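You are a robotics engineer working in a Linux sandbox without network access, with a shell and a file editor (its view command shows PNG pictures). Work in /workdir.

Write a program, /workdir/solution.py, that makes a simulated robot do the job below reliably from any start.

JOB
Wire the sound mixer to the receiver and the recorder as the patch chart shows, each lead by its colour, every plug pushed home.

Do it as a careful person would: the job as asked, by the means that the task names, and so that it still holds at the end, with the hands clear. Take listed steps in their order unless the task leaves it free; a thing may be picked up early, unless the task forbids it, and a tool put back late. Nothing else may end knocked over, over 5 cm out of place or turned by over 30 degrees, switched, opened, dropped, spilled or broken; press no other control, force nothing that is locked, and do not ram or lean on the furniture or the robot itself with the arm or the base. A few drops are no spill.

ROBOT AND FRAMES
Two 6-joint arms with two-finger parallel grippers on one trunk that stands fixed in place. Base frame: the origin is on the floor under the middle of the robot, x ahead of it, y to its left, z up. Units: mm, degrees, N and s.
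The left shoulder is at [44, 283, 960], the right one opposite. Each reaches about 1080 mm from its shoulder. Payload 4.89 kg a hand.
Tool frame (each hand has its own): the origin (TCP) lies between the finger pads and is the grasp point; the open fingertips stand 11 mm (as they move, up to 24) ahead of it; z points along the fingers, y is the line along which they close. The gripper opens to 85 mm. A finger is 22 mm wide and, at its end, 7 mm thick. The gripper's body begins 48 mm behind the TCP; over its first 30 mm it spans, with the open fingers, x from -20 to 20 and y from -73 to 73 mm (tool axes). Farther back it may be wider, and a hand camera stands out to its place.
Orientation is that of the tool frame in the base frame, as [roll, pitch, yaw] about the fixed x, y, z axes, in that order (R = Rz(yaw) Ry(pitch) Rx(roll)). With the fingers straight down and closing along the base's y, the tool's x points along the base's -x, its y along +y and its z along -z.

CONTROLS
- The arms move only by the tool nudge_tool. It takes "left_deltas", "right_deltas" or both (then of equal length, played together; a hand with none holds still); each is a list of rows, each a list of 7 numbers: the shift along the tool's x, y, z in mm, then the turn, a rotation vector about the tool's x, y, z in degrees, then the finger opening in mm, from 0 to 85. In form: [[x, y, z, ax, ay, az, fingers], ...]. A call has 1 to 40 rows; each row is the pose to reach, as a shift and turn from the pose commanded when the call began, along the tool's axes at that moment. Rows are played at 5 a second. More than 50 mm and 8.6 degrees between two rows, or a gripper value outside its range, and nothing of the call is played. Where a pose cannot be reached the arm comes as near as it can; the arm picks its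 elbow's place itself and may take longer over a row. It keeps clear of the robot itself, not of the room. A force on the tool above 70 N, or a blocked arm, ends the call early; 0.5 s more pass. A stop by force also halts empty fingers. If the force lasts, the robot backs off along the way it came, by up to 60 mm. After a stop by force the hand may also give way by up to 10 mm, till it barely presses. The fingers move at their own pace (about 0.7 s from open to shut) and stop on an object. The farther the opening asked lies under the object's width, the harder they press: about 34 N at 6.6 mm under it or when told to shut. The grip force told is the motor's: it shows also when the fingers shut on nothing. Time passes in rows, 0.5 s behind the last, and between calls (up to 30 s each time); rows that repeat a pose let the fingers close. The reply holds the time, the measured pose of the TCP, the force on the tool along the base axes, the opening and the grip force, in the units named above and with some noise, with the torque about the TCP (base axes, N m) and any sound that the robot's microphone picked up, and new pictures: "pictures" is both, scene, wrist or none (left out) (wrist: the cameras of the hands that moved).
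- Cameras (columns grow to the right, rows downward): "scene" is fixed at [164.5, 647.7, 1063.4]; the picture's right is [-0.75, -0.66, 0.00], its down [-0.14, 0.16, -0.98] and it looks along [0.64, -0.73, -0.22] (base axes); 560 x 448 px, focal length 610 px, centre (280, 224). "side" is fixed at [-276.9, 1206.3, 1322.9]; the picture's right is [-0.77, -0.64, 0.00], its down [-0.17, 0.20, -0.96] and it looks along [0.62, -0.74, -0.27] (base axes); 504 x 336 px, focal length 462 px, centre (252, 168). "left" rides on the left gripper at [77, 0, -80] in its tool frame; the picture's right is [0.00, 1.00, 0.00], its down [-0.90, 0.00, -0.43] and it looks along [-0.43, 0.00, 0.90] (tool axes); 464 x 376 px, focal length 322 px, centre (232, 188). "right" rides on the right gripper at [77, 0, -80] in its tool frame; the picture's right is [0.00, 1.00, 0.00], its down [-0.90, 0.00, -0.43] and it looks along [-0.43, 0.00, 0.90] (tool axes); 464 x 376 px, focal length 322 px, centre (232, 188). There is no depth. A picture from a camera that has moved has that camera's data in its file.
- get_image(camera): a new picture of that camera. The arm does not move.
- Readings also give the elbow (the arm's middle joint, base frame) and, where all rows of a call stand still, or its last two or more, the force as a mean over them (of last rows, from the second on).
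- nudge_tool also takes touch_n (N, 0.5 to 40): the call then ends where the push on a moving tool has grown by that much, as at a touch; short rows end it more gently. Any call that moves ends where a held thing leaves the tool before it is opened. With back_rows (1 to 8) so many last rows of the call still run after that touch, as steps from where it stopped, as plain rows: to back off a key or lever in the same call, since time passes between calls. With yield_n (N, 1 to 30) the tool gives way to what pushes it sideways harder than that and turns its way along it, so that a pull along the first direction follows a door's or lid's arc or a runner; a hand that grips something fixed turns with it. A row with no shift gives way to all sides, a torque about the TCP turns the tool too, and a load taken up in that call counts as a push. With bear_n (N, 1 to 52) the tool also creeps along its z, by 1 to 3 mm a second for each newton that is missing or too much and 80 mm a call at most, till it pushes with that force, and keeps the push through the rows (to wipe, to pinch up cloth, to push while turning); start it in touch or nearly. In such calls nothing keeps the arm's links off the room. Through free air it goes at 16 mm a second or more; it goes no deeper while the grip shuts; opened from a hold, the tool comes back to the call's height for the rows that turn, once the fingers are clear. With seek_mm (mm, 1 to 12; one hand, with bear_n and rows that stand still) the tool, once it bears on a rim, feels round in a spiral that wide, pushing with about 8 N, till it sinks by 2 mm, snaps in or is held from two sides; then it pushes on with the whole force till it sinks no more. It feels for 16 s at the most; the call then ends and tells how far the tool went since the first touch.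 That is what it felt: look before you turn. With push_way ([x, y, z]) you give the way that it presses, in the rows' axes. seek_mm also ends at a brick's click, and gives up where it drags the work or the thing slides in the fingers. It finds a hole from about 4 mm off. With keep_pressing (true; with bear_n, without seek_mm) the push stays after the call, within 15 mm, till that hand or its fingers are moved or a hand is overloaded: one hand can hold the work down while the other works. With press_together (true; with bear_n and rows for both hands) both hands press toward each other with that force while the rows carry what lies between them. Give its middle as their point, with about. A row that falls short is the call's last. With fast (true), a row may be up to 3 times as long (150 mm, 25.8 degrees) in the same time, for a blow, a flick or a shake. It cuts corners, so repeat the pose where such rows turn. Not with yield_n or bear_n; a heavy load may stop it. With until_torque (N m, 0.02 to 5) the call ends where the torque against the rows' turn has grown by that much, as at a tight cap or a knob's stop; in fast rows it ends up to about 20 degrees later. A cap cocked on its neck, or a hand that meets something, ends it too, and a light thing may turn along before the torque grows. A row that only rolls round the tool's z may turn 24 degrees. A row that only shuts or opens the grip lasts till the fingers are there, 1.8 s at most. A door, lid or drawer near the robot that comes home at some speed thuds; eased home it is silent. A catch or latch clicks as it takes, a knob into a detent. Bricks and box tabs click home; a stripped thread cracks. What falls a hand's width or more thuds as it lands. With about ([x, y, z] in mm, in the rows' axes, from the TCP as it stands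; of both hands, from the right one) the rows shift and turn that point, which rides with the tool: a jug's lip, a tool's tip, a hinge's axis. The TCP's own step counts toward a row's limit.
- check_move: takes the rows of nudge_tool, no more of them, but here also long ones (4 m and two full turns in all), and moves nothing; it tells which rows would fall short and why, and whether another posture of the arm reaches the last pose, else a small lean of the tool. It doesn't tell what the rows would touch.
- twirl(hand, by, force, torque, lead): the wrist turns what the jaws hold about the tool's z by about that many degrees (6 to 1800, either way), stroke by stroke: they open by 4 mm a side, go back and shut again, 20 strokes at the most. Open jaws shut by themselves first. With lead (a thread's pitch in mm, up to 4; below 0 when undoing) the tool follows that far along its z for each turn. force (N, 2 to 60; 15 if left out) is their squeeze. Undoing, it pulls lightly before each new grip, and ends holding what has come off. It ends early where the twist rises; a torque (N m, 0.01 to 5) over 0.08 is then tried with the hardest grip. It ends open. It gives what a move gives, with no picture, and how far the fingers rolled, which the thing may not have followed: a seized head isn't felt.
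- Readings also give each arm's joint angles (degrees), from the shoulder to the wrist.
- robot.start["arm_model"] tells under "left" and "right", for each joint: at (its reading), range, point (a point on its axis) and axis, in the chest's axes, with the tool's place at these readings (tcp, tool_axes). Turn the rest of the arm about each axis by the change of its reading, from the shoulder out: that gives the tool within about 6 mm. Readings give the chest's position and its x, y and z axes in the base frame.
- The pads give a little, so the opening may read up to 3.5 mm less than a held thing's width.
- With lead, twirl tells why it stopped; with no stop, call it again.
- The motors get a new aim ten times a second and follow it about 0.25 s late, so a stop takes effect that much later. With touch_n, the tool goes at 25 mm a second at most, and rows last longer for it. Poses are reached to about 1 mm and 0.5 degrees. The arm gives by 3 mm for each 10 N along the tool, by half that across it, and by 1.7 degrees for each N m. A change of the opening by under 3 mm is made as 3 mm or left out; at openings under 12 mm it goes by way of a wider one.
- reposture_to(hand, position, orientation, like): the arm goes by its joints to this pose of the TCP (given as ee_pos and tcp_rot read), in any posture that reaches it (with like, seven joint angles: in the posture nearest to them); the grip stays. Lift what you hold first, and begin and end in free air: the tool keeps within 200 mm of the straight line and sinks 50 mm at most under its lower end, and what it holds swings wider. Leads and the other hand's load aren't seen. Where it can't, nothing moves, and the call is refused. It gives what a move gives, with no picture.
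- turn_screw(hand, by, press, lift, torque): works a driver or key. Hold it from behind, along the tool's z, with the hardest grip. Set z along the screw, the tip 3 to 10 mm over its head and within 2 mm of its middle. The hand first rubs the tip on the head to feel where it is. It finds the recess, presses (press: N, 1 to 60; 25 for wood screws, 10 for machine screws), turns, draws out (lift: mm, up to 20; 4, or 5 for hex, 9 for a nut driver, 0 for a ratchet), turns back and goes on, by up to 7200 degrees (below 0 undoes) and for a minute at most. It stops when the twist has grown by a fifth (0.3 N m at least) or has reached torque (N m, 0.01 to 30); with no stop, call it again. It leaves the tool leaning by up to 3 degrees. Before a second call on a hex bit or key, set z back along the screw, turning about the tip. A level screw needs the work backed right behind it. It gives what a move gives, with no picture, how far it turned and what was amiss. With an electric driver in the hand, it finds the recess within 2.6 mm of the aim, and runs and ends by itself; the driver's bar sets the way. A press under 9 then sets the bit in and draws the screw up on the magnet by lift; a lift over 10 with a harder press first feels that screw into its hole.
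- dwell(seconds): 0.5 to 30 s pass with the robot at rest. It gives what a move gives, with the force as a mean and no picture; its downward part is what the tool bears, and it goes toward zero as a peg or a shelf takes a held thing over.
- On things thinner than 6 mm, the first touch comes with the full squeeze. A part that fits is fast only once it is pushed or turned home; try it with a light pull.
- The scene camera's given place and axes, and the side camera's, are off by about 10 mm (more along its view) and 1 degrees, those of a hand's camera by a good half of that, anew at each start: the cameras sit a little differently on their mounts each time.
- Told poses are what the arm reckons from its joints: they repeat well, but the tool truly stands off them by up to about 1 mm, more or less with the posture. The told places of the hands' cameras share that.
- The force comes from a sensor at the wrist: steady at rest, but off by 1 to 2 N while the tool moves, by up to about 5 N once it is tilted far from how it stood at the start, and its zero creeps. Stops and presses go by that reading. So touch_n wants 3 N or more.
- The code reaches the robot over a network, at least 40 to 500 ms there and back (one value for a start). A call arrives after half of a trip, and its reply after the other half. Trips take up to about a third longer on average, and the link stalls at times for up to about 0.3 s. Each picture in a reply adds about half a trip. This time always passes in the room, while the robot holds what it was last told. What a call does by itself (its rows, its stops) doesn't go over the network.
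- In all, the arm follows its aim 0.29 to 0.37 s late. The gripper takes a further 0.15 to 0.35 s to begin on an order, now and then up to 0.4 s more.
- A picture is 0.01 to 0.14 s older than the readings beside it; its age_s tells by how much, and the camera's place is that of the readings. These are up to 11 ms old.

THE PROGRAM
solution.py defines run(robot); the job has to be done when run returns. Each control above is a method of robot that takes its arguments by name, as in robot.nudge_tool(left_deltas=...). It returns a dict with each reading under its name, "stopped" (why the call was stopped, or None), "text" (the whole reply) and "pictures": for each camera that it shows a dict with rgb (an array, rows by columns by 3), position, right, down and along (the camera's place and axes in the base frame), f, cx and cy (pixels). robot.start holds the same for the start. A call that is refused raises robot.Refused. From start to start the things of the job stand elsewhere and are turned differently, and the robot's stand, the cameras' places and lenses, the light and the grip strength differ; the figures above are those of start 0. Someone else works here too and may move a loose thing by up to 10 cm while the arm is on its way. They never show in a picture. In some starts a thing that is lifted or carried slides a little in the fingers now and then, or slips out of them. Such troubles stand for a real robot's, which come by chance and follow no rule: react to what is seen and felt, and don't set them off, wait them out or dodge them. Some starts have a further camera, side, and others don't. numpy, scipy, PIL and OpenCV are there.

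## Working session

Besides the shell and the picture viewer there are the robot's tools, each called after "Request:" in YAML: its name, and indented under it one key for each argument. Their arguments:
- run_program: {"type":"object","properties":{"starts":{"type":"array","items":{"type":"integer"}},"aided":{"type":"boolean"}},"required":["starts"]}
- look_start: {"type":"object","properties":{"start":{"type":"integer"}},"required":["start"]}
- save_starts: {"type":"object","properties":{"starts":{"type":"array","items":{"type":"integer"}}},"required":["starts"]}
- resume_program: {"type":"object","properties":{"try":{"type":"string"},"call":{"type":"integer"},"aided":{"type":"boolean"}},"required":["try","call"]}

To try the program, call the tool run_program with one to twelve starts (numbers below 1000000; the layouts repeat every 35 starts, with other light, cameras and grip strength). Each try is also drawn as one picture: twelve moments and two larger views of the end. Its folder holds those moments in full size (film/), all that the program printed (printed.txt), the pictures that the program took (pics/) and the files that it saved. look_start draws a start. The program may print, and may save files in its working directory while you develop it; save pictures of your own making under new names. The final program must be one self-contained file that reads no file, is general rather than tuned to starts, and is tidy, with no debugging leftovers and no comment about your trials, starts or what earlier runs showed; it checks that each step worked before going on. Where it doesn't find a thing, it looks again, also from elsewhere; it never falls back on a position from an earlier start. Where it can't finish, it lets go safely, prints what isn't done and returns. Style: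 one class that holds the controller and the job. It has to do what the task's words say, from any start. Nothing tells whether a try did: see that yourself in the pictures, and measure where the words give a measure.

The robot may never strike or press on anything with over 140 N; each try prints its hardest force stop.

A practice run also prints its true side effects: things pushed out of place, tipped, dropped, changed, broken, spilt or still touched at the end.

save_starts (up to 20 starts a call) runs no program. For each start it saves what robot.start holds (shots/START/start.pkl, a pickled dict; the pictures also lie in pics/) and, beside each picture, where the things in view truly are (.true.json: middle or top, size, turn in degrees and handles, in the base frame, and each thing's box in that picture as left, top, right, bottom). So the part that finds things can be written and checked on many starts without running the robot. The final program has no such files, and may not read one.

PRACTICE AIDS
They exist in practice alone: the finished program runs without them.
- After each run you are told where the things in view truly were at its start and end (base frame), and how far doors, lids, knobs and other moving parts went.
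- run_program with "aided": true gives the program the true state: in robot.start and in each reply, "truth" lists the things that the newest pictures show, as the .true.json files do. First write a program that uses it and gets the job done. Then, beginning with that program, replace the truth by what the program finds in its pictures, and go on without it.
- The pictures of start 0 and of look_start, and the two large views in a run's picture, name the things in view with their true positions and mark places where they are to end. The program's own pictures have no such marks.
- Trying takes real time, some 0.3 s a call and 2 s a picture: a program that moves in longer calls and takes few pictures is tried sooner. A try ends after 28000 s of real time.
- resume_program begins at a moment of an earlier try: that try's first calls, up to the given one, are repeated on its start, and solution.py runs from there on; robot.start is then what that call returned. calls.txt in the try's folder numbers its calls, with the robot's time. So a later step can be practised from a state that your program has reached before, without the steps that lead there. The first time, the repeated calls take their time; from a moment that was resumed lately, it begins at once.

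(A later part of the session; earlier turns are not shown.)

Request:
run_program:
  starts: [1012,1013,1014,1015,1016,1017,1018,1019,1020,1021,1022,1023]

```text
start 1012: the program ran to its end; ended at 949 s after 441 calls; force stops 0; side effects: none; picture: runs/027_start1012/film.png
truly, at the start (base frame, mm): red jack lead middle [769.0, 132.0, 743.0]; red jack plug middle [783.0, 365.0, 747.0], turned -1.0 degrees; red jack plug middle [755.0, -101.0, 747.0], turned -3.0 degrees; yellow jack lead middle [677.0, 130.0, 743.0]; yellow jack plug middle [671.0, 363.0, 747.0], turned 2.0 degrees; yellow jack plug middle [683.0, -103.0, 747.0], turned 2.0 degrees; green jack lead middle [829.0, 142.0, 745.0]; green jack plug middle [822.0, 375.0, 747.0], turned -5.0 degrees; green jack plug middle [840.0, -91.0, 747.0], turned -175.0 degrees; white jack lead middle [712.0, 52.0, 743.0]; white jack plug middle [710.0, 285.0, 747.0], turned 1.0 degrees; white jack plug middle [713.0, -181.0, 747.0], turned 1.0 degrees; blue jack lead middle [826.0, 4.0, 745.0]; blue jack plug middle [787.0, 229.0, 747.0], turned 17.0 degrees; blue jack plug middle [802.0, -225.0, 747.0], turned 167.0 degrees
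truly, at the end (base frame, mm): red jack lead middle [745.0, 229.0, 760.0]; red jack plug middle [856.0, 360.0, 780.0], turned -89.0 degrees; red jack plug middle [856.0, 110.0, 780.0], turned -164.0 degrees; yellow jack lead middle [745.0, 181.0, 761.0]; yellow jack plug middle [856.0, 309.0, 780.0], turned -89.0 degrees; yellow jack plug middle [856.0, 60.0, 780.0], turned 112.0 degrees; green jack lead middle [730.0, 204.0, 761.0]; green jack plug middle [856.0, 260.0, 780.0], turned 82.0 degrees; green jack plug middle [856.0, 160.0, 780.0], turned 92.0 degrees; white jack lead middle [733.0, -74.0, 761.0]; white jack plug middle [856.0, 10.0, 780.0], turned -88.0 degrees; white jack plug middle [856.0, -150.0, 780.0], turned -120.0 degrees; blue jack lead middle [734.0, -131.0, 760.0]; blue jack plug middle [856.0, -40.0, 780.0], turned 77.0 degrees; blue jack plug middle [856.0, -210.0, 780.0], turned 122.0 degrees; battery box middle [730.0, -795.0, 754.0], turned -98.0 degrees

start 1013: the program ran to its end; ended at 917 s after 406 calls; force stops 0; side effects: none; picture: runs/027_start1013/film.png
truly, at the start (base frame, mm): red jack lead middle [763.0, 37.0, 743.0]; red jack plug middle [766.0, 270.0, 747.0], turned 0.0 degrees; red jack plug middle [760.0, -196.0, 747.0], turned 0.0 degrees; yellow jack lead middle [687.0, 53.0, 743.0]; yellow jack plug middle [690.0, 286.0, 747.0], turned 0.0 degrees; yellow jack plug middle [685.0, -180.0, 747.0], turned 0.0 degrees; green jack lead middle [819.0, 20.0, 743.0]; green jack plug middle [825.0, 253.0, 747.0], turned -1.0 degrees; green jack plug middle [813.0, -213.0, 747.0], turned -1.0 degrees; white jack lead middle [731.0, -165.0, 743.0]; white jack plug middle [734.0, 67.0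, 747.0], turned 0.0 degrees; white jack plug middle [728.0, -399.0, 747.0], turned 0.0 degrees; blue jack lead middle [782.0, -63.0, 743.0]; blue jack plug middle [787.0, 170.0, 747.0], turned -1.0 degrees; blue jack plug middle [777.0, -296.0, 747.0], turned -1.0 degrees; microphone receiver middle [919.0, 209.0, 780.0], turned -89.0 degrees
truly, at the end (base frame, mm): red jack lead middle [745.0, 129.0, 759.0]; red jack plug middle [856.0, 260.0, 780.0], turned -87.0 degrees; red jack plug middle [856.0, 10.0, 780.0], turned 93.0 degrees; yellow jack lead middle [745.0, 82.0, 762.0]; yellow jack plug middle [856.0, 210.0, 780.0], turned 89.0 degrees; yellow jack plug middle [856.0, -40.0, 780.0], turned 91.0 degrees; green jack lead middle [730.0, 104.0, 761.0]; green jack plug middle [856.0, 160.0, 780.0], turned -58.0 degrees; green jack plug middle [856.0, 60.0, 780.0], turned 92.0 degrees; white jack lead middle [733.0, -175.0, 761.0]; white jack plug middle [856.0, -90.0, 780.0], turned -67.0 degrees; white jack plug middle [856.0, -250.0, 780.0], turned -120.0 degrees; blue jack lead middle [733.0, -228.0, 760.0]; blue jack plug middle [856.0, -140.0, 780.0], turned -79.0 degrees; blue jack plug middle [856.0, -310.0, 780.0], turned 165.0 degrees

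start 1014: the program ran to its end; ended at 838 s after 408 calls; force stops 0; side effects: none; picture: runs/027_start1014/film.png
truly, at the start (base frame, mm): red jack lead middle [708.0, 64.0, 744.0]; red jack plug middle [717.0, 296.0, 747.0], turned -1.0 degrees; red jack plug middle [654.0, -161.0, 747.0], turned 160.0 degrees; yellow jack lead middle [649.0, 88.0, 743.0]; yellow jack plug middle [673.0, 319.0, 747.0], turned -5.0 degrees; yellow jack plug middle [625.0, -144.0, 747.0], turned -5.0 degrees; green jack lead middle [771.0, 42.0, 743.0]; green jack plug middle [770.0, 275.0, 747.0], turned 1.0 degrees; green jack plug middle [772.0, -191.0, 747.0], turned 1.0 degrees; white jack lead middle [674.0, -99.0, 743.0]; white jack plug middle [689.0, 133.0, 747.0], turned -3.0 degrees; white jack plug middle [660.0, -332.0, 747.0], turned -3.0 degrees; blue jack lead middle [727.0, -88.0, 743.0]; blue jack plug middle [743.0, 144.0, 747.0], turned -4.0 degrees; blue jack plug middle [710.0, -320.0, 747.0], turned -4.0 degrees; microphone receiver middle [863.0, 255.0, 780.0], turned -88.0 degrees
truly, at the end (base frame, mm): red jack lead middle [692.0, 182.0, 761.0]; red jack plug middle [806.0, 304.0, 780.0], turned -89.0 degrees; red jack plug middle [806.0, 68.0, 780.0], turned -91.0 degrees; yellow jack lead middle [692.0, 132.0, 761.0]; yellow jack plug middle [806.0, 255.0, 780.0], turned -89.0 degrees; yellow jack plug middle [806.0, 18.0, 780.0], turned -91.0 degrees; green jack lead middle [680.0, 155.0, 761.0]; green jack plug middle [806.0, 205.0, 780.0], turned 88.0 degrees; green jack plug middle [806.0, 118.0, 780.0], turned 91.0 degrees; white jack lead middle [682.0, -112.0, 761.0]; white jack plug middle [806.0,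 -32.0, 780.0], turned 80.0 degrees; white jack plug middle [806.0, -185.0, 780.0], turned -129.0 degrees; blue jack lead middle [683.0, -172.0, 760.0]; blue jack plug middle [806.0, -82.0, 780.0], turned -36.0 degrees; blue jack plug middle [806.0, -244.0, 780.0], turned -173.0 degrees; battery box middle [680.0, -845.0, 754.0], turned -98.0 degrees

start 1015: the program ran to its end; ended at 971 s after 433 calls; force stops 0; side effects: none; picture: runs/027_start1015/film.png
truly, at the start (base frame, mm): red jack lead middle [691.0, 92.0, 743.0]; red jack plug middle [680.0, 324.0, 747.0], turned 3.0 degrees; red jack plug middle [701.0, -141.0, 747.0], turned 3.0 degrees; yellow jack lead middle [635.0, -19.0, 743.0]; yellow jack plug middle [633.0, 214.0, 747.0], turned 1.0 degrees; yellow jack plug middle [637.0, -252.0, 747.0], turned 1.0 degrees; green jack lead middle [766.0, 60.0, 743.0]; green jack plug middle [756.0, 293.0, 747.0], turned 3.0 degrees; green jack plug middle [775.0, -173.0, 747.0], turned 3.0 degrees; white jack lead middle [679.0, -111.0, 743.0]; white jack plug middle [670.0, 122.0, 747.0], turned 3.0 degrees; white jack plug middle [688.0, -344.0, 747.0], turned 3.0 degrees; blue jack lead middle [736.0, -76.0, 743.0]; blue jack plug middle [741.0, 157.0, 747.0], turned -1.0 degrees; blue jack plug middle [732.0, -309.0, 747.0], turned -1.0 degrees; microphone receiver middle [870.0, 260.0, 780.0], turned -90.0 degrees
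truly, at the end (base frame, mm): red jack lead middle [694.0, 182.0, 760.0]; red jack plug middle [806.0, 310.0, 780.0], turned -89.0 degrees; red jack plug middle [806.0, 66.0, 780.0], turned -112.0 degrees; yellow jack lead middle [694.0, 135.0, 761.0]; yellow jack plug middle [806.0, 260.0, 780.0], turned -51.0 degrees; yellow jack plug middle [806.0, 16.0, 780.0], turned -150.0 degrees; green jack lead middle [680.0, 156.0, 761.0]; green jack plug middle [806.0, 210.0, 780.0], turned -46.0 degrees; green jack plug middle [806.0, 116.0, 780.0], turned 91.0 degrees; white jack lead middle [683.0, -121.0, 760.0]; white jack plug middle [806.0, -34.0, 780.0], turned -70.0 degrees; white jack plug middle [806.0, -200.0, 780.0], turned -109.0 degrees; blue jack lead middle [685.0, -181.0, 760.0]; blue jack plug middle [806.0, -84.0, 780.0], turned 54.0 degrees; blue jack plug middle [806.0, -260.0, 780.0], turned -106.0 degrees; battery box middle [680.0, -845.0, 754.0], turned -98.0 degrees

start 1016: the program ran to its end; ended at 1002 s after 439 calls; force stops 0; side effects: none; picture: runs/027_start1016/film.png
truly, at the start (base frame, mm): red jack lead middle [686.0, 424.0, 743.0]; red jack plug middle [536.0, 603.0, 747.0], turned 41.0 degrees; red jack plug middle [835.0, 246.0, 747.0], turned 40.0 degrees; yellow jack lead middle [733.0, 319.0, 743.0]; yellow jack plug middle [565.0, 480.0, 747.0], turned 46.0 degrees; yellow jack plug middle [914.0, 175.0, 747.0], turned 58.0 degrees; green jack lead middle [788.0, 378.0, 743.0]; green jack plug middle [623.0, 542.0, 747.0], turned 45.0 degrees; green jack plug middle [952.0, 213.0, 747.0], turned 45.0 degrees; white jack lead middle [792.0, 239.0, 743.0]; white jack plug middle [615.0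, 391.0, 747.0], turned 50.0 degrees; white jack plug middle [969.0, 88.0, 747.0], turned 51.0 degrees; blue jack lead middle [807.0, 305.0, 744.0]; blue jack plug middle [636.0, 463.0, 747.0], turned -41.0 degrees; blue jack plug middle [977.0, 145.0, 747.0], turned 47.0 degrees; microphone receiver middle [714.0, 587.0, 780.0], turned -45.0 degrees
truly, at the end (base frame, mm): red jack lead middle [644.0, 408.0, 759.0]; red jack plug middle [634.0, 577.0, 780.0], turned 84.0 degrees; red jack plug middle [808.0, 403.0, 780.0], turned 175.0 degrees; yellow jack lead middle [679.0, 372.0, 765.0]; yellow jack plug middle [669.0, 541.0, 780.0], turned -29.0 degrees; yellow jack plug middle [843.0, 368.0, 780.0], turned 150.0 degrees; green jack lead middle [638.0, 405.0, 758.0]; green jack plug middle [704.0, 506.0, 780.0], turned 101.0 degrees; green jack plug middle [772.0, 438.0, 780.0], turned 136.0 degrees; white jack lead middle [846.0, 189.0, 760.0]; white jack plug middle [878.0, 332.0, 780.0], turned 34.0 degrees; white jack plug middle [988.0, 222.0, 780.0], turned 159.0 degrees; blue jack lead middle [885.0, 152.0, 759.0]; blue jack plug middle [914.0, 297.0, 780.0], turned 134.0 degrees; blue jack plug middle [1031.0, 180.0, 780.0], turned 135.0 degrees; microphone receiver middle [715.0, 588.0, 780.0], turned -45.0 degrees

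start 1017: the program ran to its end; ended at 905 s after 433 calls; force stops 0; side effects: none; picture: runs/027_start1017/film.png
truly, at the start (base frame, mm): red jack lead middle [700.0, 74.0, 744.0]; red jack plug middle [678.0, 306.0, 747.0], turned 6.0 degrees; red jack plug middle [740.0, -155.0, 747.0], turned -72.0 degrees; yellow jack lead middle [629.0, 70.0, 743.0]; yellow jack plug middle [625.0, 303.0, 747.0], turned 2.0 degrees; yellow jack plug middle [634.0, -163.0, 747.0], turned 2.0 degrees; green jack lead middle [763.0, 74.0, 743.0]; green jack plug middle [772.0, 307.0, 747.0], turned -2.0 degrees; green jack plug middle [755.0, -159.0, 747.0], turned 1.0 degrees; white jack lead middle [660.0, -31.0, 743.0]; white jack plug middle [669.0, 202.0, 747.0], turned -2.0 degrees; white jack plug middle [651.0, -264.0, 747.0], turned -2.0 degrees; blue jack lead middle [720.0, -51.0, 743.0]; blue jack plug middle [734.0, 181.0, 747.0], turned -3.0 degrees; blue jack plug middle [706.0, -284.0, 747.0], turned -1.0 degrees; sound recorder middle [868.0, -237.0, 780.0], turned -89.0 degrees
truly, at the end (base frame, mm): red jack lead middle [695.0, 180.0, 759.0]; red jack plug middle [806.0, 310.0, 780.0], turned -89.0 degrees; red jack plug middle [806.0, 60.0, 780.0], turned 104.0 degrees; yellow jack lead middle [695.0, 131.0, 761.0]; yellow jack plug middle [806.0, 260.0, 780.0], turned -52.0 degrees; yellow jack plug middle [806.0, 10.0, 780.0], turned 105.0 degrees; green jack lead middle [680.0, 154.0, 761.0]; green jack plug middle [806.0, 210.0, 780.0], turned 88.0 degrees; green jack plug middle [806.0, 110.0, 780.0], turned 92.0 degrees; white jack lead middle [683.0, -127.0, 760.0]; white jack plug middle [806.0, -40.0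, 780.0], turned -79.0 degrees; white jack plug middle [806.0, -207.0, 780.0], turned -91.0 degrees; blue jack lead middle [686.0, -191.0, 759.0]; blue jack plug middle [806.0, -90.0, 780.0], turned 51.0 degrees; blue jack plug middle [806.0, -267.0, 780.0], turned -161.0 degrees; battery box middle [680.0, -845.0, 754.0], turned -98.0 degrees

start 1018: the program ran to its end; ended at 892 s after 407 calls; force stops 0; side effects: none; picture: runs/027_start1018/film.png
truly, at the start (base frame, mm): red jack lead middle [763.0, 45.0, 743.0]; red jack plug middle [768.0, 278.0, 747.0], turned -1.0 degrees; red jack plug middle [758.0, -188.0, 747.0], turned -1.0 degrees; yellow jack lead middle [690.0, 42.0, 743.0]; yellow jack plug middle [682.0, 275.0, 747.0], turned 3.0 degrees; yellow jack plug middle [699.0, -190.0, 747.0], turned 3.0 degrees; green jack lead middle [826.0, 17.0, 743.0]; green jack plug middle [823.0, 250.0, 747.0], turned 1.0 degrees; green jack plug middle [829.0, -216.0, 747.0], turned 1.0 degrees; white jack lead middle [722.0, -118.0, 743.0]; white jack plug middle [722.0, 115.0, 747.0], turned 0.0 degrees; white jack plug middle [721.0, -351.0, 747.0], turned 0.0 degrees; blue jack lead middle [776.0, -106.0, 743.0]; blue jack plug middle [783.0, 127.0, 747.0], turned -1.0 degrees; blue jack plug middle [768.0, -339.0, 747.0], turned -1.0 degrees; microphone receiver middle [918.0, 210.0, 780.0], turned -92.0 degrees
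truly, at the end (base frame, mm): red jack lead middle [745.0, 130.0, 760.0]; red jack plug middle [856.0, 259.0, 780.0], turned -89.0 degrees; red jack plug middle [856.0, 10.0, 780.0], turned -123.0 degrees; yellow jack lead middle [745.0, 81.0, 761.0]; yellow jack plug middle [856.0, 209.0, 780.0], turned -66.0 degrees; yellow jack plug middle [856.0, -40.0, 780.0], turned 93.0 degrees; green jack lead middle [730.0, 104.0, 762.0]; green jack plug middle [856.0, 159.0, 780.0], turned -43.0 degrees; green jack plug middle [856.0, 60.0, 780.0], turned 91.0 degrees; white jack lead middle [732.0, -171.0, 761.0]; white jack plug middle [856.0, -90.0, 780.0], turned -43.0 degrees; white jack plug middle [856.0, -246.0, 780.0], turned -113.0 degrees; blue jack lead middle [733.0, -230.0, 760.0]; blue jack plug middle [856.0, -140.0, 780.0], turned -82.0 degrees; blue jack plug middle [856.0, -305.0, 780.0], turned 104.0 degrees

start 1019: the program ran to its end; ended at 1303 s after 554 calls; force stops 0; side effects: none; picture: runs/027_start1019/film.png
truly, at the start (base frame, mm): red jack lead middle [756.0, 184.0, 743.0]; red jack plug middle [824.0, 406.0, 747.0], turned -27.0 degrees; red jack plug middle [708.0, -44.0, 747.0], turned -7.0 degrees; yellow jack lead middle [625.0, 92.0, 743.0]; yellow jack plug middle [620.0, 325.0, 747.0], turned 1.0 degrees; yellow jack plug middle [628.0, -141.0, 747.0], turned 1.0 degrees; green jack lead middle [724.0, 69.0, 747.0]; green jack plug middle [716.0, 301.0, 747.0], turned -2.0 degrees; green jack plug middle [768.0, -158.0, 747.0], turned -159.0 degrees; white jack lead middle [674.0, -84.0, 743.0]; white jack plug middle [686.0, 148.0, 747.0], turned -2.0 degrees; white jack plug middle [663.0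, -317.0, 747.0], turned -2.0 degrees; blue jack lead middle [745.0, -108.0, 761.0]; blue jack plug middle [849.0, -63.0, 820.0], turned 113.0 degrees; blue jack plug middle [733.0, -320.0, 747.0], turned -2.0 degrees; microphone receiver middle [870.0, 260.0, 780.0], turned -90.0 degrees
truly, at the end (base frame, mm): red jack lead middle [698.0, 174.0, 759.0]; red jack plug middle [806.0, 309.0, 780.0], turned -89.0 degrees; red jack plug middle [806.0, 50.0, 780.0], turned 138.0 degrees; yellow jack lead middle [697.0, 126.0, 761.0]; yellow jack plug middle [806.0, 260.0, 780.0], turned -89.0 degrees; yellow jack plug middle [806.0, 0.0, 780.0], turned -92.0 degrees; green jack lead middle [680.0, 149.0, 761.0]; green jack plug middle [806.0, 210.0, 780.0], turned 59.0 degrees; green jack plug middle [806.0, 100.0, 780.0], turned 154.0 degrees; white jack lead middle [682.0, -123.0, 766.0]; white jack plug middle [806.0, -50.0, 780.0], turned 46.0 degrees; white jack plug middle [806.0, -190.0, 780.0], turned -90.0 degrees; blue jack lead middle [684.0, -180.0, 763.0]; blue jack plug middle [806.0, -249.0, 780.0], turned 89.0 degrees; blue jack plug middle [806.0, -100.0, 780.0], turned 90.0 degrees; battery box middle [680.0, -845.0, 754.0], turned -98.0 degrees

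start 1020: the program ran to its end; ended at 902 s after 410 calls; force stops 0; side effects: none; picture: runs/027_start1020/film.png
truly, at the start (base frame, mm): red jack lead middle [742.0, 8.0, 743.0]; red jack plug middle [737.0, 240.0, 747.0], turned 3.0 degrees; red jack plug middle [729.0, -225.0, 747.0], turned -4.0 degrees; yellow jack lead middle [687.0, 9.0, 743.0]; yellow jack plug middle [677.0, 242.0, 747.0], turned 3.0 degrees; yellow jack plug middle [697.0, -223.0, 747.0], turned 3.0 degrees; green jack lead middle [829.0, -3.0, 743.0]; green jack plug middle [835.0, 230.0, 747.0], turned -1.0 degrees; green jack plug middle [822.0, -236.0, 747.0], turned -1.0 degrees; white jack lead middle [726.0, -88.0, 743.0]; white jack plug middle [732.0, 145.0, 747.0], turned -1.0 degrees; white jack plug middle [719.0, -321.0, 747.0], turned -1.0 degrees; blue jack lead middle [769.0, -139.0, 743.0]; blue jack plug middle [777.0, 94.0, 747.0], turned -1.0 degrees; blue jack plug middle [761.0, -372.0, 747.0], turned -1.0 degrees; sound recorder middle [913.0, -283.0, 780.0], turned -88.0 degrees
truly, at the end (base frame, mm): red jack lead middle [745.0, 130.0, 760.0]; red jack plug middle [856.0, 260.0, 780.0], turned -89.0 degrees; red jack plug middle [856.0, 10.0, 780.0], turned 104.0 degrees; yellow jack lead middle [745.0, 82.0, 761.0]; yellow jack plug middle [856.0, 210.0, 780.0], turned 43.0 degrees; yellow jack plug middle [856.0, -40.0, 780.0], turned 93.0 degrees; green jack lead middle [730.0, 103.0, 761.0]; green jack plug middle [856.0, 160.0, 780.0], turned -73.0 degrees; green jack plug middle [856.0, 60.0, 780.0], turned 92.0 degrees; white jack lead middle [733.0, -176.0, 760.0]; white jack plug middle [856.0, -90.0, 780.0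], turned -75.0 degrees; white jack plug middle [856.0, -252.0, 780.0], turned -99.0 degrees; blue jack lead middle [735.0, -237.0, 759.0]; blue jack plug middle [856.0, -140.0, 780.0], turned 43.0 degrees; blue jack plug middle [856.0, -312.0, 780.0], turned -139.0 degrees

start 1021: the program ran to its end; ended at 1141 s after 544 calls; force stops 0; side effects: none; picture: runs/027_start1021/film.png
truly, at the start (base frame, mm): red jack lead middle [760.0, -43.0, 743.0]; red jack plug middle [760.0, 190.0, 747.0], turned 1.0 degrees; red jack plug middle [759.0, -276.0, 747.0], turned 5.0 degrees; yellow jack lead middle [696.0, 7.0, 743.0]; yellow jack plug middle [697.0, 240.0, 747.0], turned 0.0 degrees; yellow jack plug middle [696.0, -226.0, 747.0], turned 0.0 degrees; green jack lead middle [791.0, -7.0, 744.0]; green jack plug middle [802.0, 225.0, 747.0], turned 2.0 degrees; green jack plug middle [723.0, -226.0, 747.0], turned 146.0 degrees; white jack lead middle [712.0, -206.0, 743.0]; white jack plug middle [722.0, 27.0, 747.0], turned 9.0 degrees; white jack plug middle [701.0, -439.0, 747.0], turned -2.0 degrees; blue jack lead middle [776.0, -169.0, 747.0]; blue jack plug middle [679.0, 40.0, 747.0], turned 30.0 degrees; blue jack plug middle [808.0, -395.0, 747.0], turned 177.0 degrees; sound recorder middle [910.0, -342.0, 780.0], turned -93.0 degrees
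truly, at the end (base frame, mm): red jack lead middle [751.0, 72.0, 763.0]; red jack plug middle [856.0, -40.0, 780.0], turned -90.0 degrees; red jack plug middle [856.0, 223.0, 780.0], turned 90.0 degrees; yellow jack lead middle [746.0, 41.0, 763.0]; yellow jack plug middle [856.0, 173.0, 780.0], turned -89.0 degrees; yellow jack plug middle [856.0, -90.0, 780.0], turned -92.0 degrees; green jack lead middle [738.0, 87.0, 757.0]; green jack plug middle [856.0, 123.0, 780.0], turned -90.0 degrees; green jack plug middle [856.0, 10.0, 780.0], turned -91.0 degrees; white jack lead middle [734.0, -233.0, 763.0]; white jack plug middle [856.0, -140.0, 780.0], turned 53.0 degrees; white jack plug middle [856.0, -313.0, 780.0], turned -139.0 degrees; blue jack lead middle [734.0, -278.0, 763.0]; blue jack plug middle [856.0, -190.0, 780.0], turned -90.0 degrees; blue jack plug middle [856.0, -372.0, 780.0], turned -90.0 degrees

start 1022: the program ran to its end; ended at 979 s after 422 calls; force stops 0; side effects: none; picture: runs/027_start1022/film.png
truly, at the start (base frame, mm): red jack lead middle [755.0, 114.0, 743.0]; red jack plug middle [754.0, 347.0, 747.0], turned 1.0 degrees; red jack plug middle [755.0, -119.0, 747.0], turned 1.0 degrees; yellow jack lead middle [680.0, 103.0, 743.0]; yellow jack plug middle [676.0, 336.0, 747.0], turned 1.0 degrees; yellow jack plug middle [684.0, -130.0, 747.0], turned 1.0 degrees; green jack lead middle [811.0, 131.0, 743.0]; green jack plug middle [816.0, 364.0, 747.0], turned -1.0 degrees; green jack plug middle [805.0, -102.0, 747.0], turned -1.0 degrees; white jack lead middle [719.0, 20.0, 743.0]; white jack plug middle [724.0, 253.0, 747.0], turned -1.0 degrees; white jack plug middle [714.0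, -213.0, 747.0], turned -1.0 degrees; blue jack lead middle [782.0, 18.0, 743.0]; blue jack plug middle [800.0, 250.0, 747.0], turned -4.0 degrees; blue jack plug middle [765.0, -214.0, 747.0], turned -4.0 degrees; microphone receiver middle [920.0, 310.0, 780.0], turned -90.0 degrees
truly, at the end (base frame, mm): red jack lead middle [747.0, 229.0, 759.0]; red jack plug middle [856.0, 360.0, 780.0], turned 87.0 degrees; red jack plug middle [856.0, 102.0, 780.0], turned 111.0 degrees; yellow jack lead middle [746.0, 177.0, 761.0]; yellow jack plug middle [856.0, 310.0, 780.0], turned -89.0 degrees; yellow jack plug middle [856.0, 52.0, 780.0], turned -92.0 degrees; green jack lead middle [730.0, 199.0, 762.0]; green jack plug middle [856.0, 260.0, 780.0], turned -89.0 degrees; green jack plug middle [856.0, 152.0, 780.0], turned 91.0 degrees; white jack lead middle [732.0, -78.0, 760.0]; white jack plug middle [856.0, 2.0, 780.0], turned -78.0 degrees; white jack plug middle [856.0, -150.0, 780.0], turned 156.0 degrees; blue jack lead middle [733.0, -139.0, 760.0]; blue jack plug middle [856.0, -48.0, 780.0], turned 23.0 degrees; blue jack plug middle [856.0, -210.0, 780.0], turned 117.0 degrees; battery box middle [730.0, -795.0, 754.0], turned -98.0 degrees

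start 1023: the program ran to its end; ended at 1061 s after 506 calls; force stops 0; side effects: none; picture: runs/027_start1023/film.png
truly, at the start (base frame, mm): red jack lead middle [736.0, 33.0, 743.0]; red jack plug middle [723.0, 266.0, 747.0], turned 3.0 degrees; red jack plug middle [745.0, -200.0, 747.0], turned 13.0 degrees; yellow jack lead middle [707.0, 9.0, 745.0]; yellow jack plug middle [691.0, 240.0, 747.0], turned 2.0 degrees; yellow jack plug middle [773.0, -210.0, 747.0], turned -62.0 degrees; green jack lead middle [827.0, 34.0, 745.0]; green jack plug middle [826.0, 267.0, 747.0], turned 0.0 degrees; green jack plug middle [814.0, -198.0, 747.0], turned -179.0 degrees; white jack lead middle [713.0, -110.0, 744.0]; white jack plug middle [773.0, 114.0, 747.0], turned -30.0 degrees; white jack plug middle [683.0, -341.0, 747.0], turned -4.0 degrees; blue jack lead middle [810.0, -137.0, 744.0]; blue jack plug middle [805.0, 95.0, 747.0], turned -38.0 degrees; blue jack plug middle [810.0, -369.0, 747.0], turned 0.0 degrees; microphone receiver middle [920.0, 210.0, 780.0], turned -90.0 degrees
truly, at the end (base frame, mm): red jack lead middle [745.0, 126.0, 764.0]; red jack plug middle [856.0, 260.0, 780.0], turned -77.0 degrees; red jack plug middle [856.0, 16.0, 780.0], turned 97.0 degrees; yellow jack lead middle [744.0, 93.0, 765.0]; yellow jack plug middle [856.0, 209.0, 780.0], turned 90.0 degrees; yellow jack plug middle [856.0, -34.0, 780.0], turned 90.0 degrees; green jack lead middle [733.0, 118.0, 758.0]; green jack plug middle [856.0, 160.0, 780.0], turned -88.0 degrees; green jack plug middle [856.0, 66.0, 780.0], turned 91.0 degrees; white jack lead middle [733.0, -167.0, 760.0]; white jack plug middle [856.0,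 -84.0, 780.0], turned 88.0 degrees; white jack plug middle [856.0, -240.0, 780.0], turned 122.0 degrees; blue jack lead middle [734.0, -230.0, 759.0]; blue jack plug middle [856.0, -134.0, 780.0], turned 24.0 degrees; blue jack plug middle [856.0, -299.0, 780.0], turned 146.0 degrees
```

Request:
run_program:
  starts: [1024,1025,1026,1027,1028,1029,1030,1031,1032,1033,1034]

```text
start 1024: the program ran to its end; ended at 945 s after 455 calls; force stops 0; side effects: none; picture: runs/028_start1024/film.png
truly, at the start (base frame, mm): red jack lead middle [709.0, 77.0, 743.0]; red jack plug middle [707.0, 310.0, 747.0], turned 1.0 degrees; red jack plug middle [711.0, -156.0, 747.0], turned 1.0 degrees; yellow jack lead middle [636.0, 117.0, 743.0]; yellow jack plug middle [627.0, 350.0, 747.0], turned 3.0 degrees; yellow jack plug middle [646.0, -115.0, 747.0], turned -81.0 degrees; green jack lead middle [772.0, 81.0, 743.0]; green jack plug middle [768.0, 314.0, 747.0], turned 1.0 degrees; green jack plug middle [777.0, -152.0, 747.0], turned 1.0 degrees; white jack lead middle [652.0, -19.0, 743.0]; white jack plug middle [678.0, 213.0, 747.0], turned -6.0 degrees; white jack plug middle [626.0, -251.0, 747.0], turned -6.0 degrees; blue jack lead middle [754.0, -8.0, 743.0]; blue jack plug middle [741.0, 225.0, 747.0], turned 4.0 degrees; blue jack plug middle [767.0, -240.0, 747.0], turned 4.0 degrees; microphone receiver middle [870.0, 260.0, 780.0], turned -90.0 degrees
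truly, at the end (base frame, mm): red jack lead middle [695.0, 181.0, 759.0]; red jack plug middle [806.0, 310.0, 780.0], turned 10.0 degrees; red jack plug middle [806.0, 60.0, 780.0], turned 101.0 degrees; yellow jack lead middle [695.0, 131.0, 761.0]; yellow jack plug middle [806.0, 260.0, 780.0], turned 36.0 degrees; yellow jack plug middle [806.0, 10.0, 780.0], turned 91.0 degrees; green jack lead middle [679.0, 157.0, 763.0]; green jack plug middle [806.0, 210.0, 780.0], turned 38.0 degrees; green jack plug middle [806.0, 110.0, 780.0], turned 92.0 degrees; white jack lead middle [682.0, -121.0, 761.0]; white jack plug middle [806.0, -40.0, 780.0], turned -58.0 degrees; white jack plug middle [806.0, -195.0, 780.0], turned 145.0 degrees; blue jack lead middle [683.0, -178.0, 760.0]; blue jack plug middle [806.0, -90.0, 780.0], turned 41.0 degrees; blue jack plug middle [806.0, -254.0, 780.0], turned -107.0 degrees; battery box middle [680.0, -845.0, 754.0], turned -98.0 degrees

start 1025: the program ran to its end; ended at 1176 s after 448 calls; force stops 0; side effects: none; picture: runs/028_start1025/film.png
truly, at the start (base frame, mm): red jack lead middle [776.0, 22.0, 743.0]; red jack plug middle [785.0, 255.0, 747.0], turned -1.0 degrees; red jack plug middle [768.0, -211.0, 747.0], turned -1.0 degrees; yellow jack lead middle [685.0, -48.0, 743.0]; yellow jack plug middle [688.0, 185.0, 747.0], turned 0.0 degrees; yellow jack plug middle [681.0, -281.0, 747.0], turned 0.0 degrees; green jack lead middle [825.0, -24.0, 743.0]; green jack plug middle [823.0, 209.0, 747.0], turned -1.0 degrees; green jack plug middle [850.0, -255.0, 747.0], turned 8.0 degrees; white jack lead middle [739.0, -215.0, 743.0]; white jack plug middle [724.0, 18.0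, 747.0], turned 4.0 degrees; white jack plug middle [753.0, -447.0, 747.0], turned 4.0 degrees; blue jack lead middle [795.0, -143.0, 744.0]; blue jack plug middle [762.0, 87.0, 747.0], turned -77.0 degrees; blue jack plug middle [817.0, -375.0, 747.0], turned 5.0 degrees; sound recorder middle [914.0, -341.0, 780.0], turned -94.0 degrees
truly, at the end (base frame, mm): red jack lead middle [745.0, 80.0, 759.0]; red jack plug middle [856.0, 210.0, 780.0], turned -27.0 degrees; red jack plug middle [856.0, -40.0, 780.0], turned 91.0 degrees; yellow jack lead middle [745.0, 31.0, 762.0]; yellow jack plug middle [856.0, 160.0, 780.0], turned -75.0 degrees; yellow jack plug middle [856.0, -90.0, 780.0], turned 91.0 degrees; green jack lead middle [729.0, 56.0, 762.0]; green jack plug middle [856.0, 110.0, 780.0], turned -79.0 degrees; green jack plug middle [856.0, 10.0, 780.0], turned 91.0 degrees; white jack lead middle [734.0, -229.0, 761.0]; white jack plug middle [856.0, -140.0, 780.0], turned -79.0 degrees; white jack plug middle [856.0, -311.0, 780.0], turned -91.0 degrees; blue jack lead middle [734.0, -284.0, 760.0]; blue jack plug middle [856.0, -190.0, 780.0], turned 37.0 degrees; blue jack plug middle [856.0, -371.0, 780.0], turned 150.0 degrees

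start 1026: the program ran to its end; ended at 990 s after 404 calls; force stops 0; side effects: none; picture: runs/028_start1026/film.png
truly, at the start (base frame, mm): red jack lead middle [747.0, 76.0, 743.0]; red jack plug middle [755.0, 309.0, 747.0], turned -1.0 degrees; red jack plug middle [739.0, -157.0, 747.0], turned -1.0 degrees; yellow jack lead middle [680.0, 114.0, 743.0]; yellow jack plug middle [683.0, 347.0, 747.0], turned 0.0 degrees; yellow jack plug middle [676.0, -119.0, 747.0], turned 0.0 degrees; green jack lead middle [826.0, 78.0, 743.0]; green jack plug middle [825.0, 311.0, 747.0], turned 1.0 degrees; green jack plug middle [828.0, -155.0, 747.0], turned 1.0 degrees; white jack lead middle [724.0, -15.0, 743.0]; white jack plug middle [716.0, 218.0, 747.0], turned 2.0 degrees; white jack plug middle [732.0, -248.0, 747.0], turned 2.0 degrees; blue jack lead middle [810.0, -97.0, 743.0]; blue jack plug middle [794.0, 136.0, 747.0], turned 4.0 degrees; blue jack plug middle [825.0, -329.0, 747.0], turned 4.0 degrees; sound recorder middle [920.0, -230.0, 780.0], turned -90.0 degrees
truly, at the end (base frame, mm): red jack lead middle [745.0, 181.0, 759.0]; red jack plug middle [856.0, 310.0, 780.0], turned -25.0 degrees; red jack plug middle [856.0, 60.0, 780.0], turned 99.0 degrees; yellow jack lead middle [744.0, 131.0, 761.0]; yellow jack plug middle [856.0, 259.0, 780.0], turned -89.0 degrees; yellow jack plug middle [856.0, 10.0, 780.0], turned -91.0 degrees; green jack lead middle [730.0, 154.0, 761.0]; green jack plug middle [856.0, 210.0, 780.0], turned -70.0 degrees; green jack plug middle [856.0, 110.0, 780.0], turned 91.0 degrees; white jack lead middle [733.0, -125.0, 761.0]; white jack plug middle [856.0, -40.0, 780.0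], turned -31.0 degrees; white jack plug middle [856.0, -200.0, 780.0], turned 169.0 degrees; blue jack lead middle [733.0, -178.0, 760.0]; blue jack plug middle [856.0, -90.0, 780.0], turned -81.0 degrees; blue jack plug middle [856.0, -260.0, 780.0], turned -129.0 degrees

start 1027: the program ran to its end; ended at 922 s after 415 calls; force stops 0; side effects: none; picture: runs/028_start1027/film.png
truly, at the start (base frame, mm): red jack lead middle [747.0, -9.0, 743.0]; red jack plug middle [736.0, 223.0, 747.0], turned 3.0 degrees; red jack plug middle [757.0, -242.0, 747.0], turned 3.0 degrees; yellow jack lead middle [680.0, -70.0, 743.0]; yellow jack plug middle [687.0, 163.0, 747.0], turned -1.0 degrees; yellow jack plug middle [672.0, -303.0, 747.0], turned -1.0 degrees; green jack lead middle [828.0, 16.0, 743.0]; green jack plug middle [830.0, 249.0, 747.0], turned 0.0 degrees; green jack plug middle [826.0, -217.0, 747.0], turned 0.0 degrees; white jack lead middle [728.0, -194.0, 743.0]; white jack plug middle [726.0, 39.0, 747.0], turned 1.0 degrees; white jack plug middle [731.0, -427.0, 747.0], turned 1.0 degrees; blue jack lead middle [781.0, -136.0, 743.0]; blue jack plug middle [785.0, 97.0, 747.0], turned -1.0 degrees; blue jack plug middle [776.0, -369.0, 747.0], turned -1.0 degrees; microphone receiver middle [920.0, 160.0, 780.0], turned -90.0 degrees
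truly, at the end (base frame, mm): red jack lead middle [747.0, 76.0, 759.0]; red jack plug middle [856.0, 210.0, 780.0], turned -69.0 degrees; red jack plug middle [856.0, -49.0, 780.0], turned 93.0 degrees; yellow jack lead middle [746.0, 27.0, 761.0]; yellow jack plug middle [856.0, 159.0, 780.0], turned -29.0 degrees; yellow jack plug middle [856.0, -99.0, 780.0], turned 93.0 degrees; green jack lead middle [730.0, 51.0, 762.0]; green jack plug middle [856.0, 110.0, 780.0], turned 38.0 degrees; green jack plug middle [856.0, 1.0, 780.0], turned 91.0 degrees; white jack lead middle [732.0, -231.0, 760.0]; white jack plug middle [856.0, -149.0, 780.0], turned 63.0 degrees; white jack plug middle [856.0, -300.0, 780.0], turned 92.0 degrees; blue jack lead middle [734.0, -292.0, 759.0]; blue jack plug middle [856.0, -199.0, 780.0], turned 51.0 degrees; blue jack plug middle [856.0, -360.0, 780.0], turned -123.0 degrees

start 1028: the program ran to its end; ended at 810 s after 386 calls; force stops 0; side effects: none; picture: runs/028_start1028/film.png
truly, at the start (base frame, mm): red jack lead middle [583.0, -426.0, 743.0]; red jack plug middle [751.0, -265.0, 747.0], turned -46.0 degrees; red jack plug middle [414.0, -587.0, 747.0], turned -46.0 degrees; yellow jack lead middle [497.0, -404.0, 743.0]; yellow jack plug middle [666.0, -243.0, 747.0], turned -46.0 degrees; yellow jack plug middle [329.0, -565.0, 747.0], turned -46.0 degrees; green jack lead middle [638.0, -447.0, 743.0]; green jack plug middle [796.0, -276.0, 747.0], turned -41.0 degrees; green jack plug middle [475.0, -615.0, 747.0], turned -44.0 degrees; white jack lead middle [494.0, -475.0, 743.0]; white jack plug middle [655.0, -307.0, 747.0], turned -44.0 degrees; white jack plug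 middle [332.0, -643.0, 747.0], turned -44.0 degrees; blue jack lead middle [532.0, -527.0, 743.0]; blue jack plug middle [697.0, -363.0, 747.0], turned -43.0 degrees; blue jack plug middle [370.0, -696.0, 747.0], turned -41.0 degrees
truly, at the end (base frame, mm): red jack lead middle [643.0, -337.0, 760.0]; red jack plug middle [813.0, -327.0, 780.0], turned -134.0 degrees; red jack plug middle [641.0, -499.0, 780.0], turned -166.0 degrees; yellow jack lead middle [608.0, -372.0, 761.0]; yellow jack plug middle [777.0, -362.0, 780.0], turned -134.0 degrees; yellow jack plug middle [605.0, -534.0, 780.0], turned 90.0 degrees; green jack lead middle [616.0, -345.0, 762.0]; green jack plug middle [742.0, -397.0, 780.0], turned 31.0 degrees; green jack plug middle [676.0, -464.0, 780.0], turned 46.0 degrees; white jack lead middle [426.0, -539.0, 761.0]; white jack plug middle [570.0, -570.0, 780.0], turned 27.0 degrees; white jack plug middle [464.0, -676.0, 780.0], turned 61.0 degrees; blue jack lead middle [390.0, -575.0, 760.0]; blue jack plug middle [535.0, -605.0, 780.0], turned -108.0 degrees; blue jack plug middle [422.0, -718.0, 780.0], turned -138.0 degrees; sound mixer middle [651.0, -580.0, 780.0], turned -135.0 degrees

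start 1029: the program ran to its end; ended at 943 s after 439 calls; force stops 0; side effects: none; picture: runs/028_start1029/film.png
truly, at the start (base frame, mm): red jack lead middle [758.0, 115.0, 743.0]; red jack plug middle [755.0, 348.0, 747.0], turned 1.0 degrees; red jack plug middle [766.0, -118.0, 747.0], turned 3.0 degrees; yellow jack lead middle [677.0, 122.0, 743.0]; yellow jack plug middle [680.0, 355.0, 747.0], turned 1.0 degrees; yellow jack plug middle [674.0, -111.0, 747.0], turned 0.0 degrees; green jack lead middle [832.0, 19.0, 743.0]; green jack plug middle [828.0, 252.0, 747.0], turned 1.0 degrees; green jack plug middle [836.0, -214.0, 747.0], turned 1.0 degrees; white jack lead middle [720.0, -81.0, 746.0]; white jack plug middle [660.0, 138.0, 748.0], turned 0.0 degrees; white jack plug middle [737.0, -312.0, 747.0], turned 4.0 degrees; blue jack lead middle [734.0, 14.0, 744.0]; blue jack plug middle [726.0, 246.0, 747.0], turned 6.0 degrees; blue jack plug middle [752.0, -217.0, 747.0], turned 4.0 degrees
truly, at the end (base frame, mm): red jack lead middle [745.0, 179.0, 760.0]; red jack plug middle [856.0, 310.0, 780.0], turned -89.0 degrees; red jack plug middle [856.0, 60.0, 780.0], turned -116.0 degrees; yellow jack lead middle [745.0, 131.0, 761.0]; yellow jack plug middle [856.0, 260.0, 780.0], turned -89.0 degrees; yellow jack plug middle [856.0, 10.0, 780.0], turned 151.0 degrees; green jack lead middle [729.0, 156.0, 762.0]; green jack plug middle [856.0, 210.0, 780.0], turned 84.0 degrees; green jack plug middle [856.0, 110.0, 780.0], turned 92.0 degrees; white jack lead middle [732.0, -123.0, 761.0]; white jack plug middle [856.0, -40.0, 780.0], turned 73.0 degrees; white jack plug middle [856.0, -200.0, 780.0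], turned -91.0 degrees; blue jack lead middle [733.0, -179.0, 760.0]; blue jack plug middle [856.0, -90.0, 780.0], turned -89.0 degrees; blue jack plug middle [856.0, -260.0, 780.0], turned -91.0 degrees

start 1030: the program ran to its end; ended at 868 s after 406 calls; force stops 0; side effects: none; picture: runs/028_start1030/film.png
truly, at the start (base frame, mm): red jack lead middle [728.0, 209.0, 743.0]; red jack plug middle [739.0, 442.0, 747.0], turned -2.0 degrees; red jack plug middle [716.0, -24.0, 747.0], turned -2.0 degrees; yellow jack lead middle [647.0, 225.0, 743.0]; yellow jack plug middle [650.0, 458.0, 747.0], turned 0.0 degrees; yellow jack plug middle [643.0, -8.0, 747.0], turned 0.0 degrees; green jack lead middle [774.0, 110.0, 743.0]; green jack plug middle [774.0, 343.0, 747.0], turned 0.0 degrees; green jack plug middle [774.0, -123.0, 747.0], turned 0.0 degrees; white jack lead middle [666.0, -7.0, 743.0]; white jack plug middle [675.0, 226.0, 747.0], turned -2.0 degrees; white jack plug middle [658.0, -240.0, 747.0], turned -2.0 degrees; blue jack lead middle [741.0, -58.0, 743.0]; blue jack plug middle [735.0, 175.0, 747.0], turned 2.0 degrees; blue jack plug middle [746.0, -291.0, 747.0], turned 2.0 degrees; sound recorder middle [865.0, -192.0, 780.0], turned -92.0 degrees
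truly, at the end (base frame, mm): red jack lead middle [694.0, 228.0, 760.0]; red jack plug middle [806.0, 355.0, 780.0], turned -90.0 degrees; red jack plug middle [806.0, 110.0, 780.0], turned 107.0 degrees; yellow jack lead middle [694.0, 178.0, 761.0]; yellow jack plug middle [806.0, 304.0, 780.0], turned -89.0 degrees; yellow jack plug middle [806.0, 60.0, 780.0], turned -105.0 degrees; green jack lead middle [679.0, 204.0, 762.0]; green jack plug middle [806.0, 255.0, 780.0], turned 89.0 degrees; green jack plug middle [806.0, 160.0, 780.0], turned 93.0 degrees; white jack lead middle [684.0, -81.0, 761.0]; white jack plug middle [806.0, 10.0, 780.0], turned -16.0 degrees; white jack plug middle [806.0, -162.0, 780.0], turned -95.0 degrees; blue jack lead middle [684.0, -132.0, 760.0]; blue jack plug middle [806.0, -40.0, 780.0], turned 89.0 degrees; blue jack plug middle [806.0, -221.0, 780.0], turned 91.0 degrees; battery box middle [680.0, -795.0, 754.0], turned -98.0 degrees

start 1031: the program ran to its end; ended at 1140 s after 477 calls; force stops 0; side effects: none; picture: runs/028_start1031/film.png
truly, at the start (base frame, mm): red jack lead middle [699.0, 69.0, 743.0]; red jack plug middle [711.0, 302.0, 747.0], turned -2.0 degrees; red jack plug middle [688.0, -163.0, 747.0], turned -2.0 degrees; yellow jack lead middle [645.0, 92.0, 743.0]; yellow jack plug middle [665.0, 324.0, 747.0], turned -2.0 degrees; yellow jack plug middle [590.0, -133.0, 747.0], turned -179.0 degrees; green jack lead middle [757.0, 74.0, 743.0]; green jack plug middle [754.0, 307.0, 747.0], turned 4.0 degrees; green jack plug middle [731.0, -157.0, 747.0], turned -13.0 degrees; white jack lead middle [660.0, -51.0, 743.0]; white jack plug middle [687.0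, 180.0, 747.0], turned -6.0 degrees; white jack plug middle [633.0, -283.0, 747.0], turned -6.0 degrees; blue jack lead middle [777.0, -109.0, 744.0]; blue jack plug middle [745.0, 122.0, 747.0], turned -78.0 degrees; blue jack plug middle [806.0, -340.0, 747.0], turned 6.0 degrees; sound recorder middle [862.0, -214.0, 780.0], turned -88.0 degrees
truly, at the end (base frame, mm): red jack lead middle [694.0, 184.0, 759.0]; red jack plug middle [806.0, 310.0, 780.0], turned -83.0 degrees; red jack plug middle [806.0, 68.0, 780.0], turned 123.0 degrees; yellow jack lead middle [693.0, 135.0, 761.0]; yellow jack plug middle [806.0, 260.0, 780.0], turned -89.0 degrees; yellow jack plug middle [806.0, 18.0, 780.0], turned -91.0 degrees; green jack lead middle [680.0, 156.0, 761.0]; green jack plug middle [806.0, 210.0, 780.0], turned -89.0 degrees; green jack plug middle [806.0, 118.0, 780.0], turned 95.0 degrees; white jack lead middle [682.0, -114.0, 761.0]; white jack plug middle [806.0, -32.0, 780.0], turned 72.0 degrees; white jack plug middle [806.0, -183.0, 780.0], turned -117.0 degrees; blue jack lead middle [682.0, -165.0, 760.0]; blue jack plug middle [806.0, -82.0, 780.0], turned -76.0 degrees; blue jack plug middle [806.0, -243.0, 780.0], turned -91.0 degrees; battery box middle [680.0, -845.0, 754.0], turned -98.0 degrees

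start 1032: the program ran to its end; ended at 983 s after 460 calls; force stops 0; side effects: none; picture: runs/028_start1032/film.png
truly, at the start (base frame, mm): red jack lead middle [704.0, 92.0, 744.0]; red jack plug middle [677.0, 320.0, 747.0], turned 15.0 degrees; red jack plug middle [707.0, -139.0, 747.0], turned -132.0 degrees; yellow jack lead middle [639.0, -41.0, 743.0]; yellow jack plug middle [641.0, 192.0, 747.0], turned 0.0 degrees; yellow jack plug middle [636.0, -274.0, 747.0], turned 0.0 degrees; green jack lead middle [759.0, 81.0, 743.0]; green jack plug middle [748.0, 314.0, 747.0], turned 3.0 degrees; green jack plug middle [767.0, -152.0, 747.0], turned 3.0 degrees; white jack lead middle [690.0, -44.0, 744.0]; white jack plug middle [674.0, 187.0, 747.0], turned -50.0 degrees; white jack plug middle [696.0, -276.0, 747.0], turned 2.0 degrees; blue jack lead middle [747.0, -24.0, 743.0]; blue jack plug middle [741.0, 209.0, 747.0], turned 2.0 degrees; blue jack plug middle [755.0, -257.0, 747.0], turned 3.0 degrees; sound recorder middle [866.0, -226.0, 780.0], turned -93.0 degrees
truly, at the end (base frame, mm): red jack lead middle [696.0, 187.0, 760.0]; red jack plug middle [806.0, 310.0, 780.0], turned -89.0 degrees; red jack plug middle [806.0, 60.0, 780.0], turned -93.0 degrees; yellow jack lead middle [695.0, 131.0, 760.0]; yellow jack plug middle [806.0, 259.0, 780.0], turned -79.0 degrees; yellow jack plug middle [806.0, 10.0, 780.0], turned 158.0 degrees; green jack lead middle [679.0, 156.0, 763.0]; green jack plug middle [806.0, 210.0, 780.0], turned -35.0 degrees; green jack plug middle [806.0, 110.0, 780.0], turned 91.0 degrees; white jack lead middle [682.0, -121.0, 761.0]; white jack plug middle [806.0, -40.0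, 780.0], turned -82.0 degrees; white jack plug middle [806.0, -195.0, 780.0], turned -93.0 degrees; blue jack lead middle [683.0, -176.0, 760.0]; blue jack plug middle [806.0, -90.0, 780.0], turned -75.0 degrees; blue jack plug middle [806.0, -255.0, 780.0], turned -93.0 degrees; battery box middle [680.0, -845.0, 754.0], turned -98.0 degrees

start 1033: the program ran to its end; ended at 868 s after 407 calls; force stops 0; side effects: none; picture: runs/028_start1033/film.png
truly, at the start (base frame, mm): red jack lead middle [707.0, 29.0, 743.0]; red jack plug middle [701.0, 262.0, 747.0], turned 2.0 degrees; red jack plug middle [712.0, -204.0, 747.0], turned 2.0 degrees; yellow jack lead middle [636.0, -43.0, 743.0]; yellow jack plug middle [628.0, 190.0, 747.0], turned 2.0 degrees; yellow jack plug middle [643.0, -276.0, 747.0], turned 2.0 degrees; green jack lead middle [768.0, -21.0, 743.0]; green jack plug middle [765.0, 212.0, 747.0], turned 1.0 degrees; green jack plug middle [770.0, -254.0, 747.0], turned 1.0 degrees; white jack lead middle [673.0, -6.0, 743.0]; white jack plug middle [670.0, 227.0, 747.0], turned 1.0 degrees; white jack plug middle [676.0, -239.0, 747.0], turned 1.0 degrees; blue jack lead middle [735.0, -192.0, 743.0]; blue jack plug middle [749.0, 40.0, 747.0], turned -3.0 degrees; blue jack plug middle [720.0, -425.0, 747.0], turned -3.0 degrees; sound recorder middle [870.0, -330.0, 780.0], turned -90.0 degrees
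truly, at the end (base frame, mm): red jack lead middle [695.0, 81.0, 760.0]; red jack plug middle [806.0, 210.0, 780.0], turned -89.0 degrees; red jack plug middle [806.0, -40.0, 780.0], turned -141.0 degrees; yellow jack lead middle [695.0, 31.0, 761.0]; yellow jack plug middle [806.0, 160.0, 780.0], turned -81.0 degrees; yellow jack plug middle [806.0, -90.0, 780.0], turned -141.0 degrees; green jack lead middle [680.0, 54.0, 762.0]; green jack plug middle [806.0, 110.0, 780.0], turned -81.0 degrees; green jack plug middle [806.0, 10.0, 780.0], turned 92.0 degrees; white jack lead middle [683.0, -225.0, 761.0]; white jack plug middle [806.0, -140.0, 780.0], turned 70.0 degrees; white jack plug middle [806.0, -300.0, 780.0], turned 146.0 degrees; blue jack lead middle [683.0, -278.0, 760.0]; blue jack plug middle [806.0, -190.0, 780.0], turned 52.0 degrees; blue jack plug middle [806.0, -360.0, 780.0], turned -111.0 degrees

start 1034: the program ran to its end; ended at 934 s after 428 calls; force stops 0; side effects: none; picture: runs/028_start1034/film.png
truly, at the start (base frame, mm): red jack lead middle [745.0, 63.0, 743.0]; red jack plug middle [750.0, 296.0, 747.0], turned -1.0 degrees; red jack plug middle [741.0, -170.0, 747.0], turned 0.0 degrees; yellow jack lead middle [673.0, 45.0, 743.0]; yellow jack plug middle [676.0, 278.0, 747.0], turned 0.0 degrees; yellow jack plug middle [670.0, -188.0, 747.0], turned 0.0 degrees; green jack lead middle [824.0, 64.0, 743.0]; green jack plug middle [826.0, 297.0, 747.0], turned 0.0 degrees; green jack plug middle [822.0, -169.0, 747.0], turned 0.0 degrees; white jack lead middle [730.0, -149.0, 743.0]; white jack plug middle [713.0, 83.0, 747.0], turned 6.0 degrees; white jack plug middle [749.0, -381.0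, 747.0], turned 6.0 degrees; blue jack lead middle [790.0, -51.0, 743.0]; blue jack plug middle [788.0, 182.0, 747.0], turned 1.0 degrees; blue jack plug middle [793.0, -284.0, 747.0], turned 1.0 degrees
truly, at the end (base frame, mm): red jack lead middle [746.0, 183.0, 760.0]; red jack plug middle [856.0, 316.0, 780.0], turned -90.0 degrees; red jack plug middle [856.0, 60.0, 780.0], turned -122.0 degrees; yellow jack lead middle [746.0, 135.0, 761.0]; yellow jack plug middle [856.0, 265.0, 780.0], turned -77.0 degrees; yellow jack plug middle [856.0, 10.0, 780.0], turned 103.0 degrees; green jack lead middle [730.0, 157.0, 762.0]; green jack plug middle [856.0, 216.0, 780.0], turned -89.0 degrees; green jack plug middle [856.0, 110.0, 780.0], turned -91.0 degrees; white jack lead middle [732.0, -121.0, 761.0]; white jack plug middle [856.0, -40.0, 780.0], turned 73.0 degrees; white jack plug middle [856.0, -191.0, 780.0], turned -97.0 degrees; blue jack lead middle [733.0, -174.0, 760.0]; blue jack plug middle [856.0, -90.0, 780.0], turned -48.0 degrees; blue jack plug middle [856.0, -251.0, 780.0], turned -111.0 degrees
```

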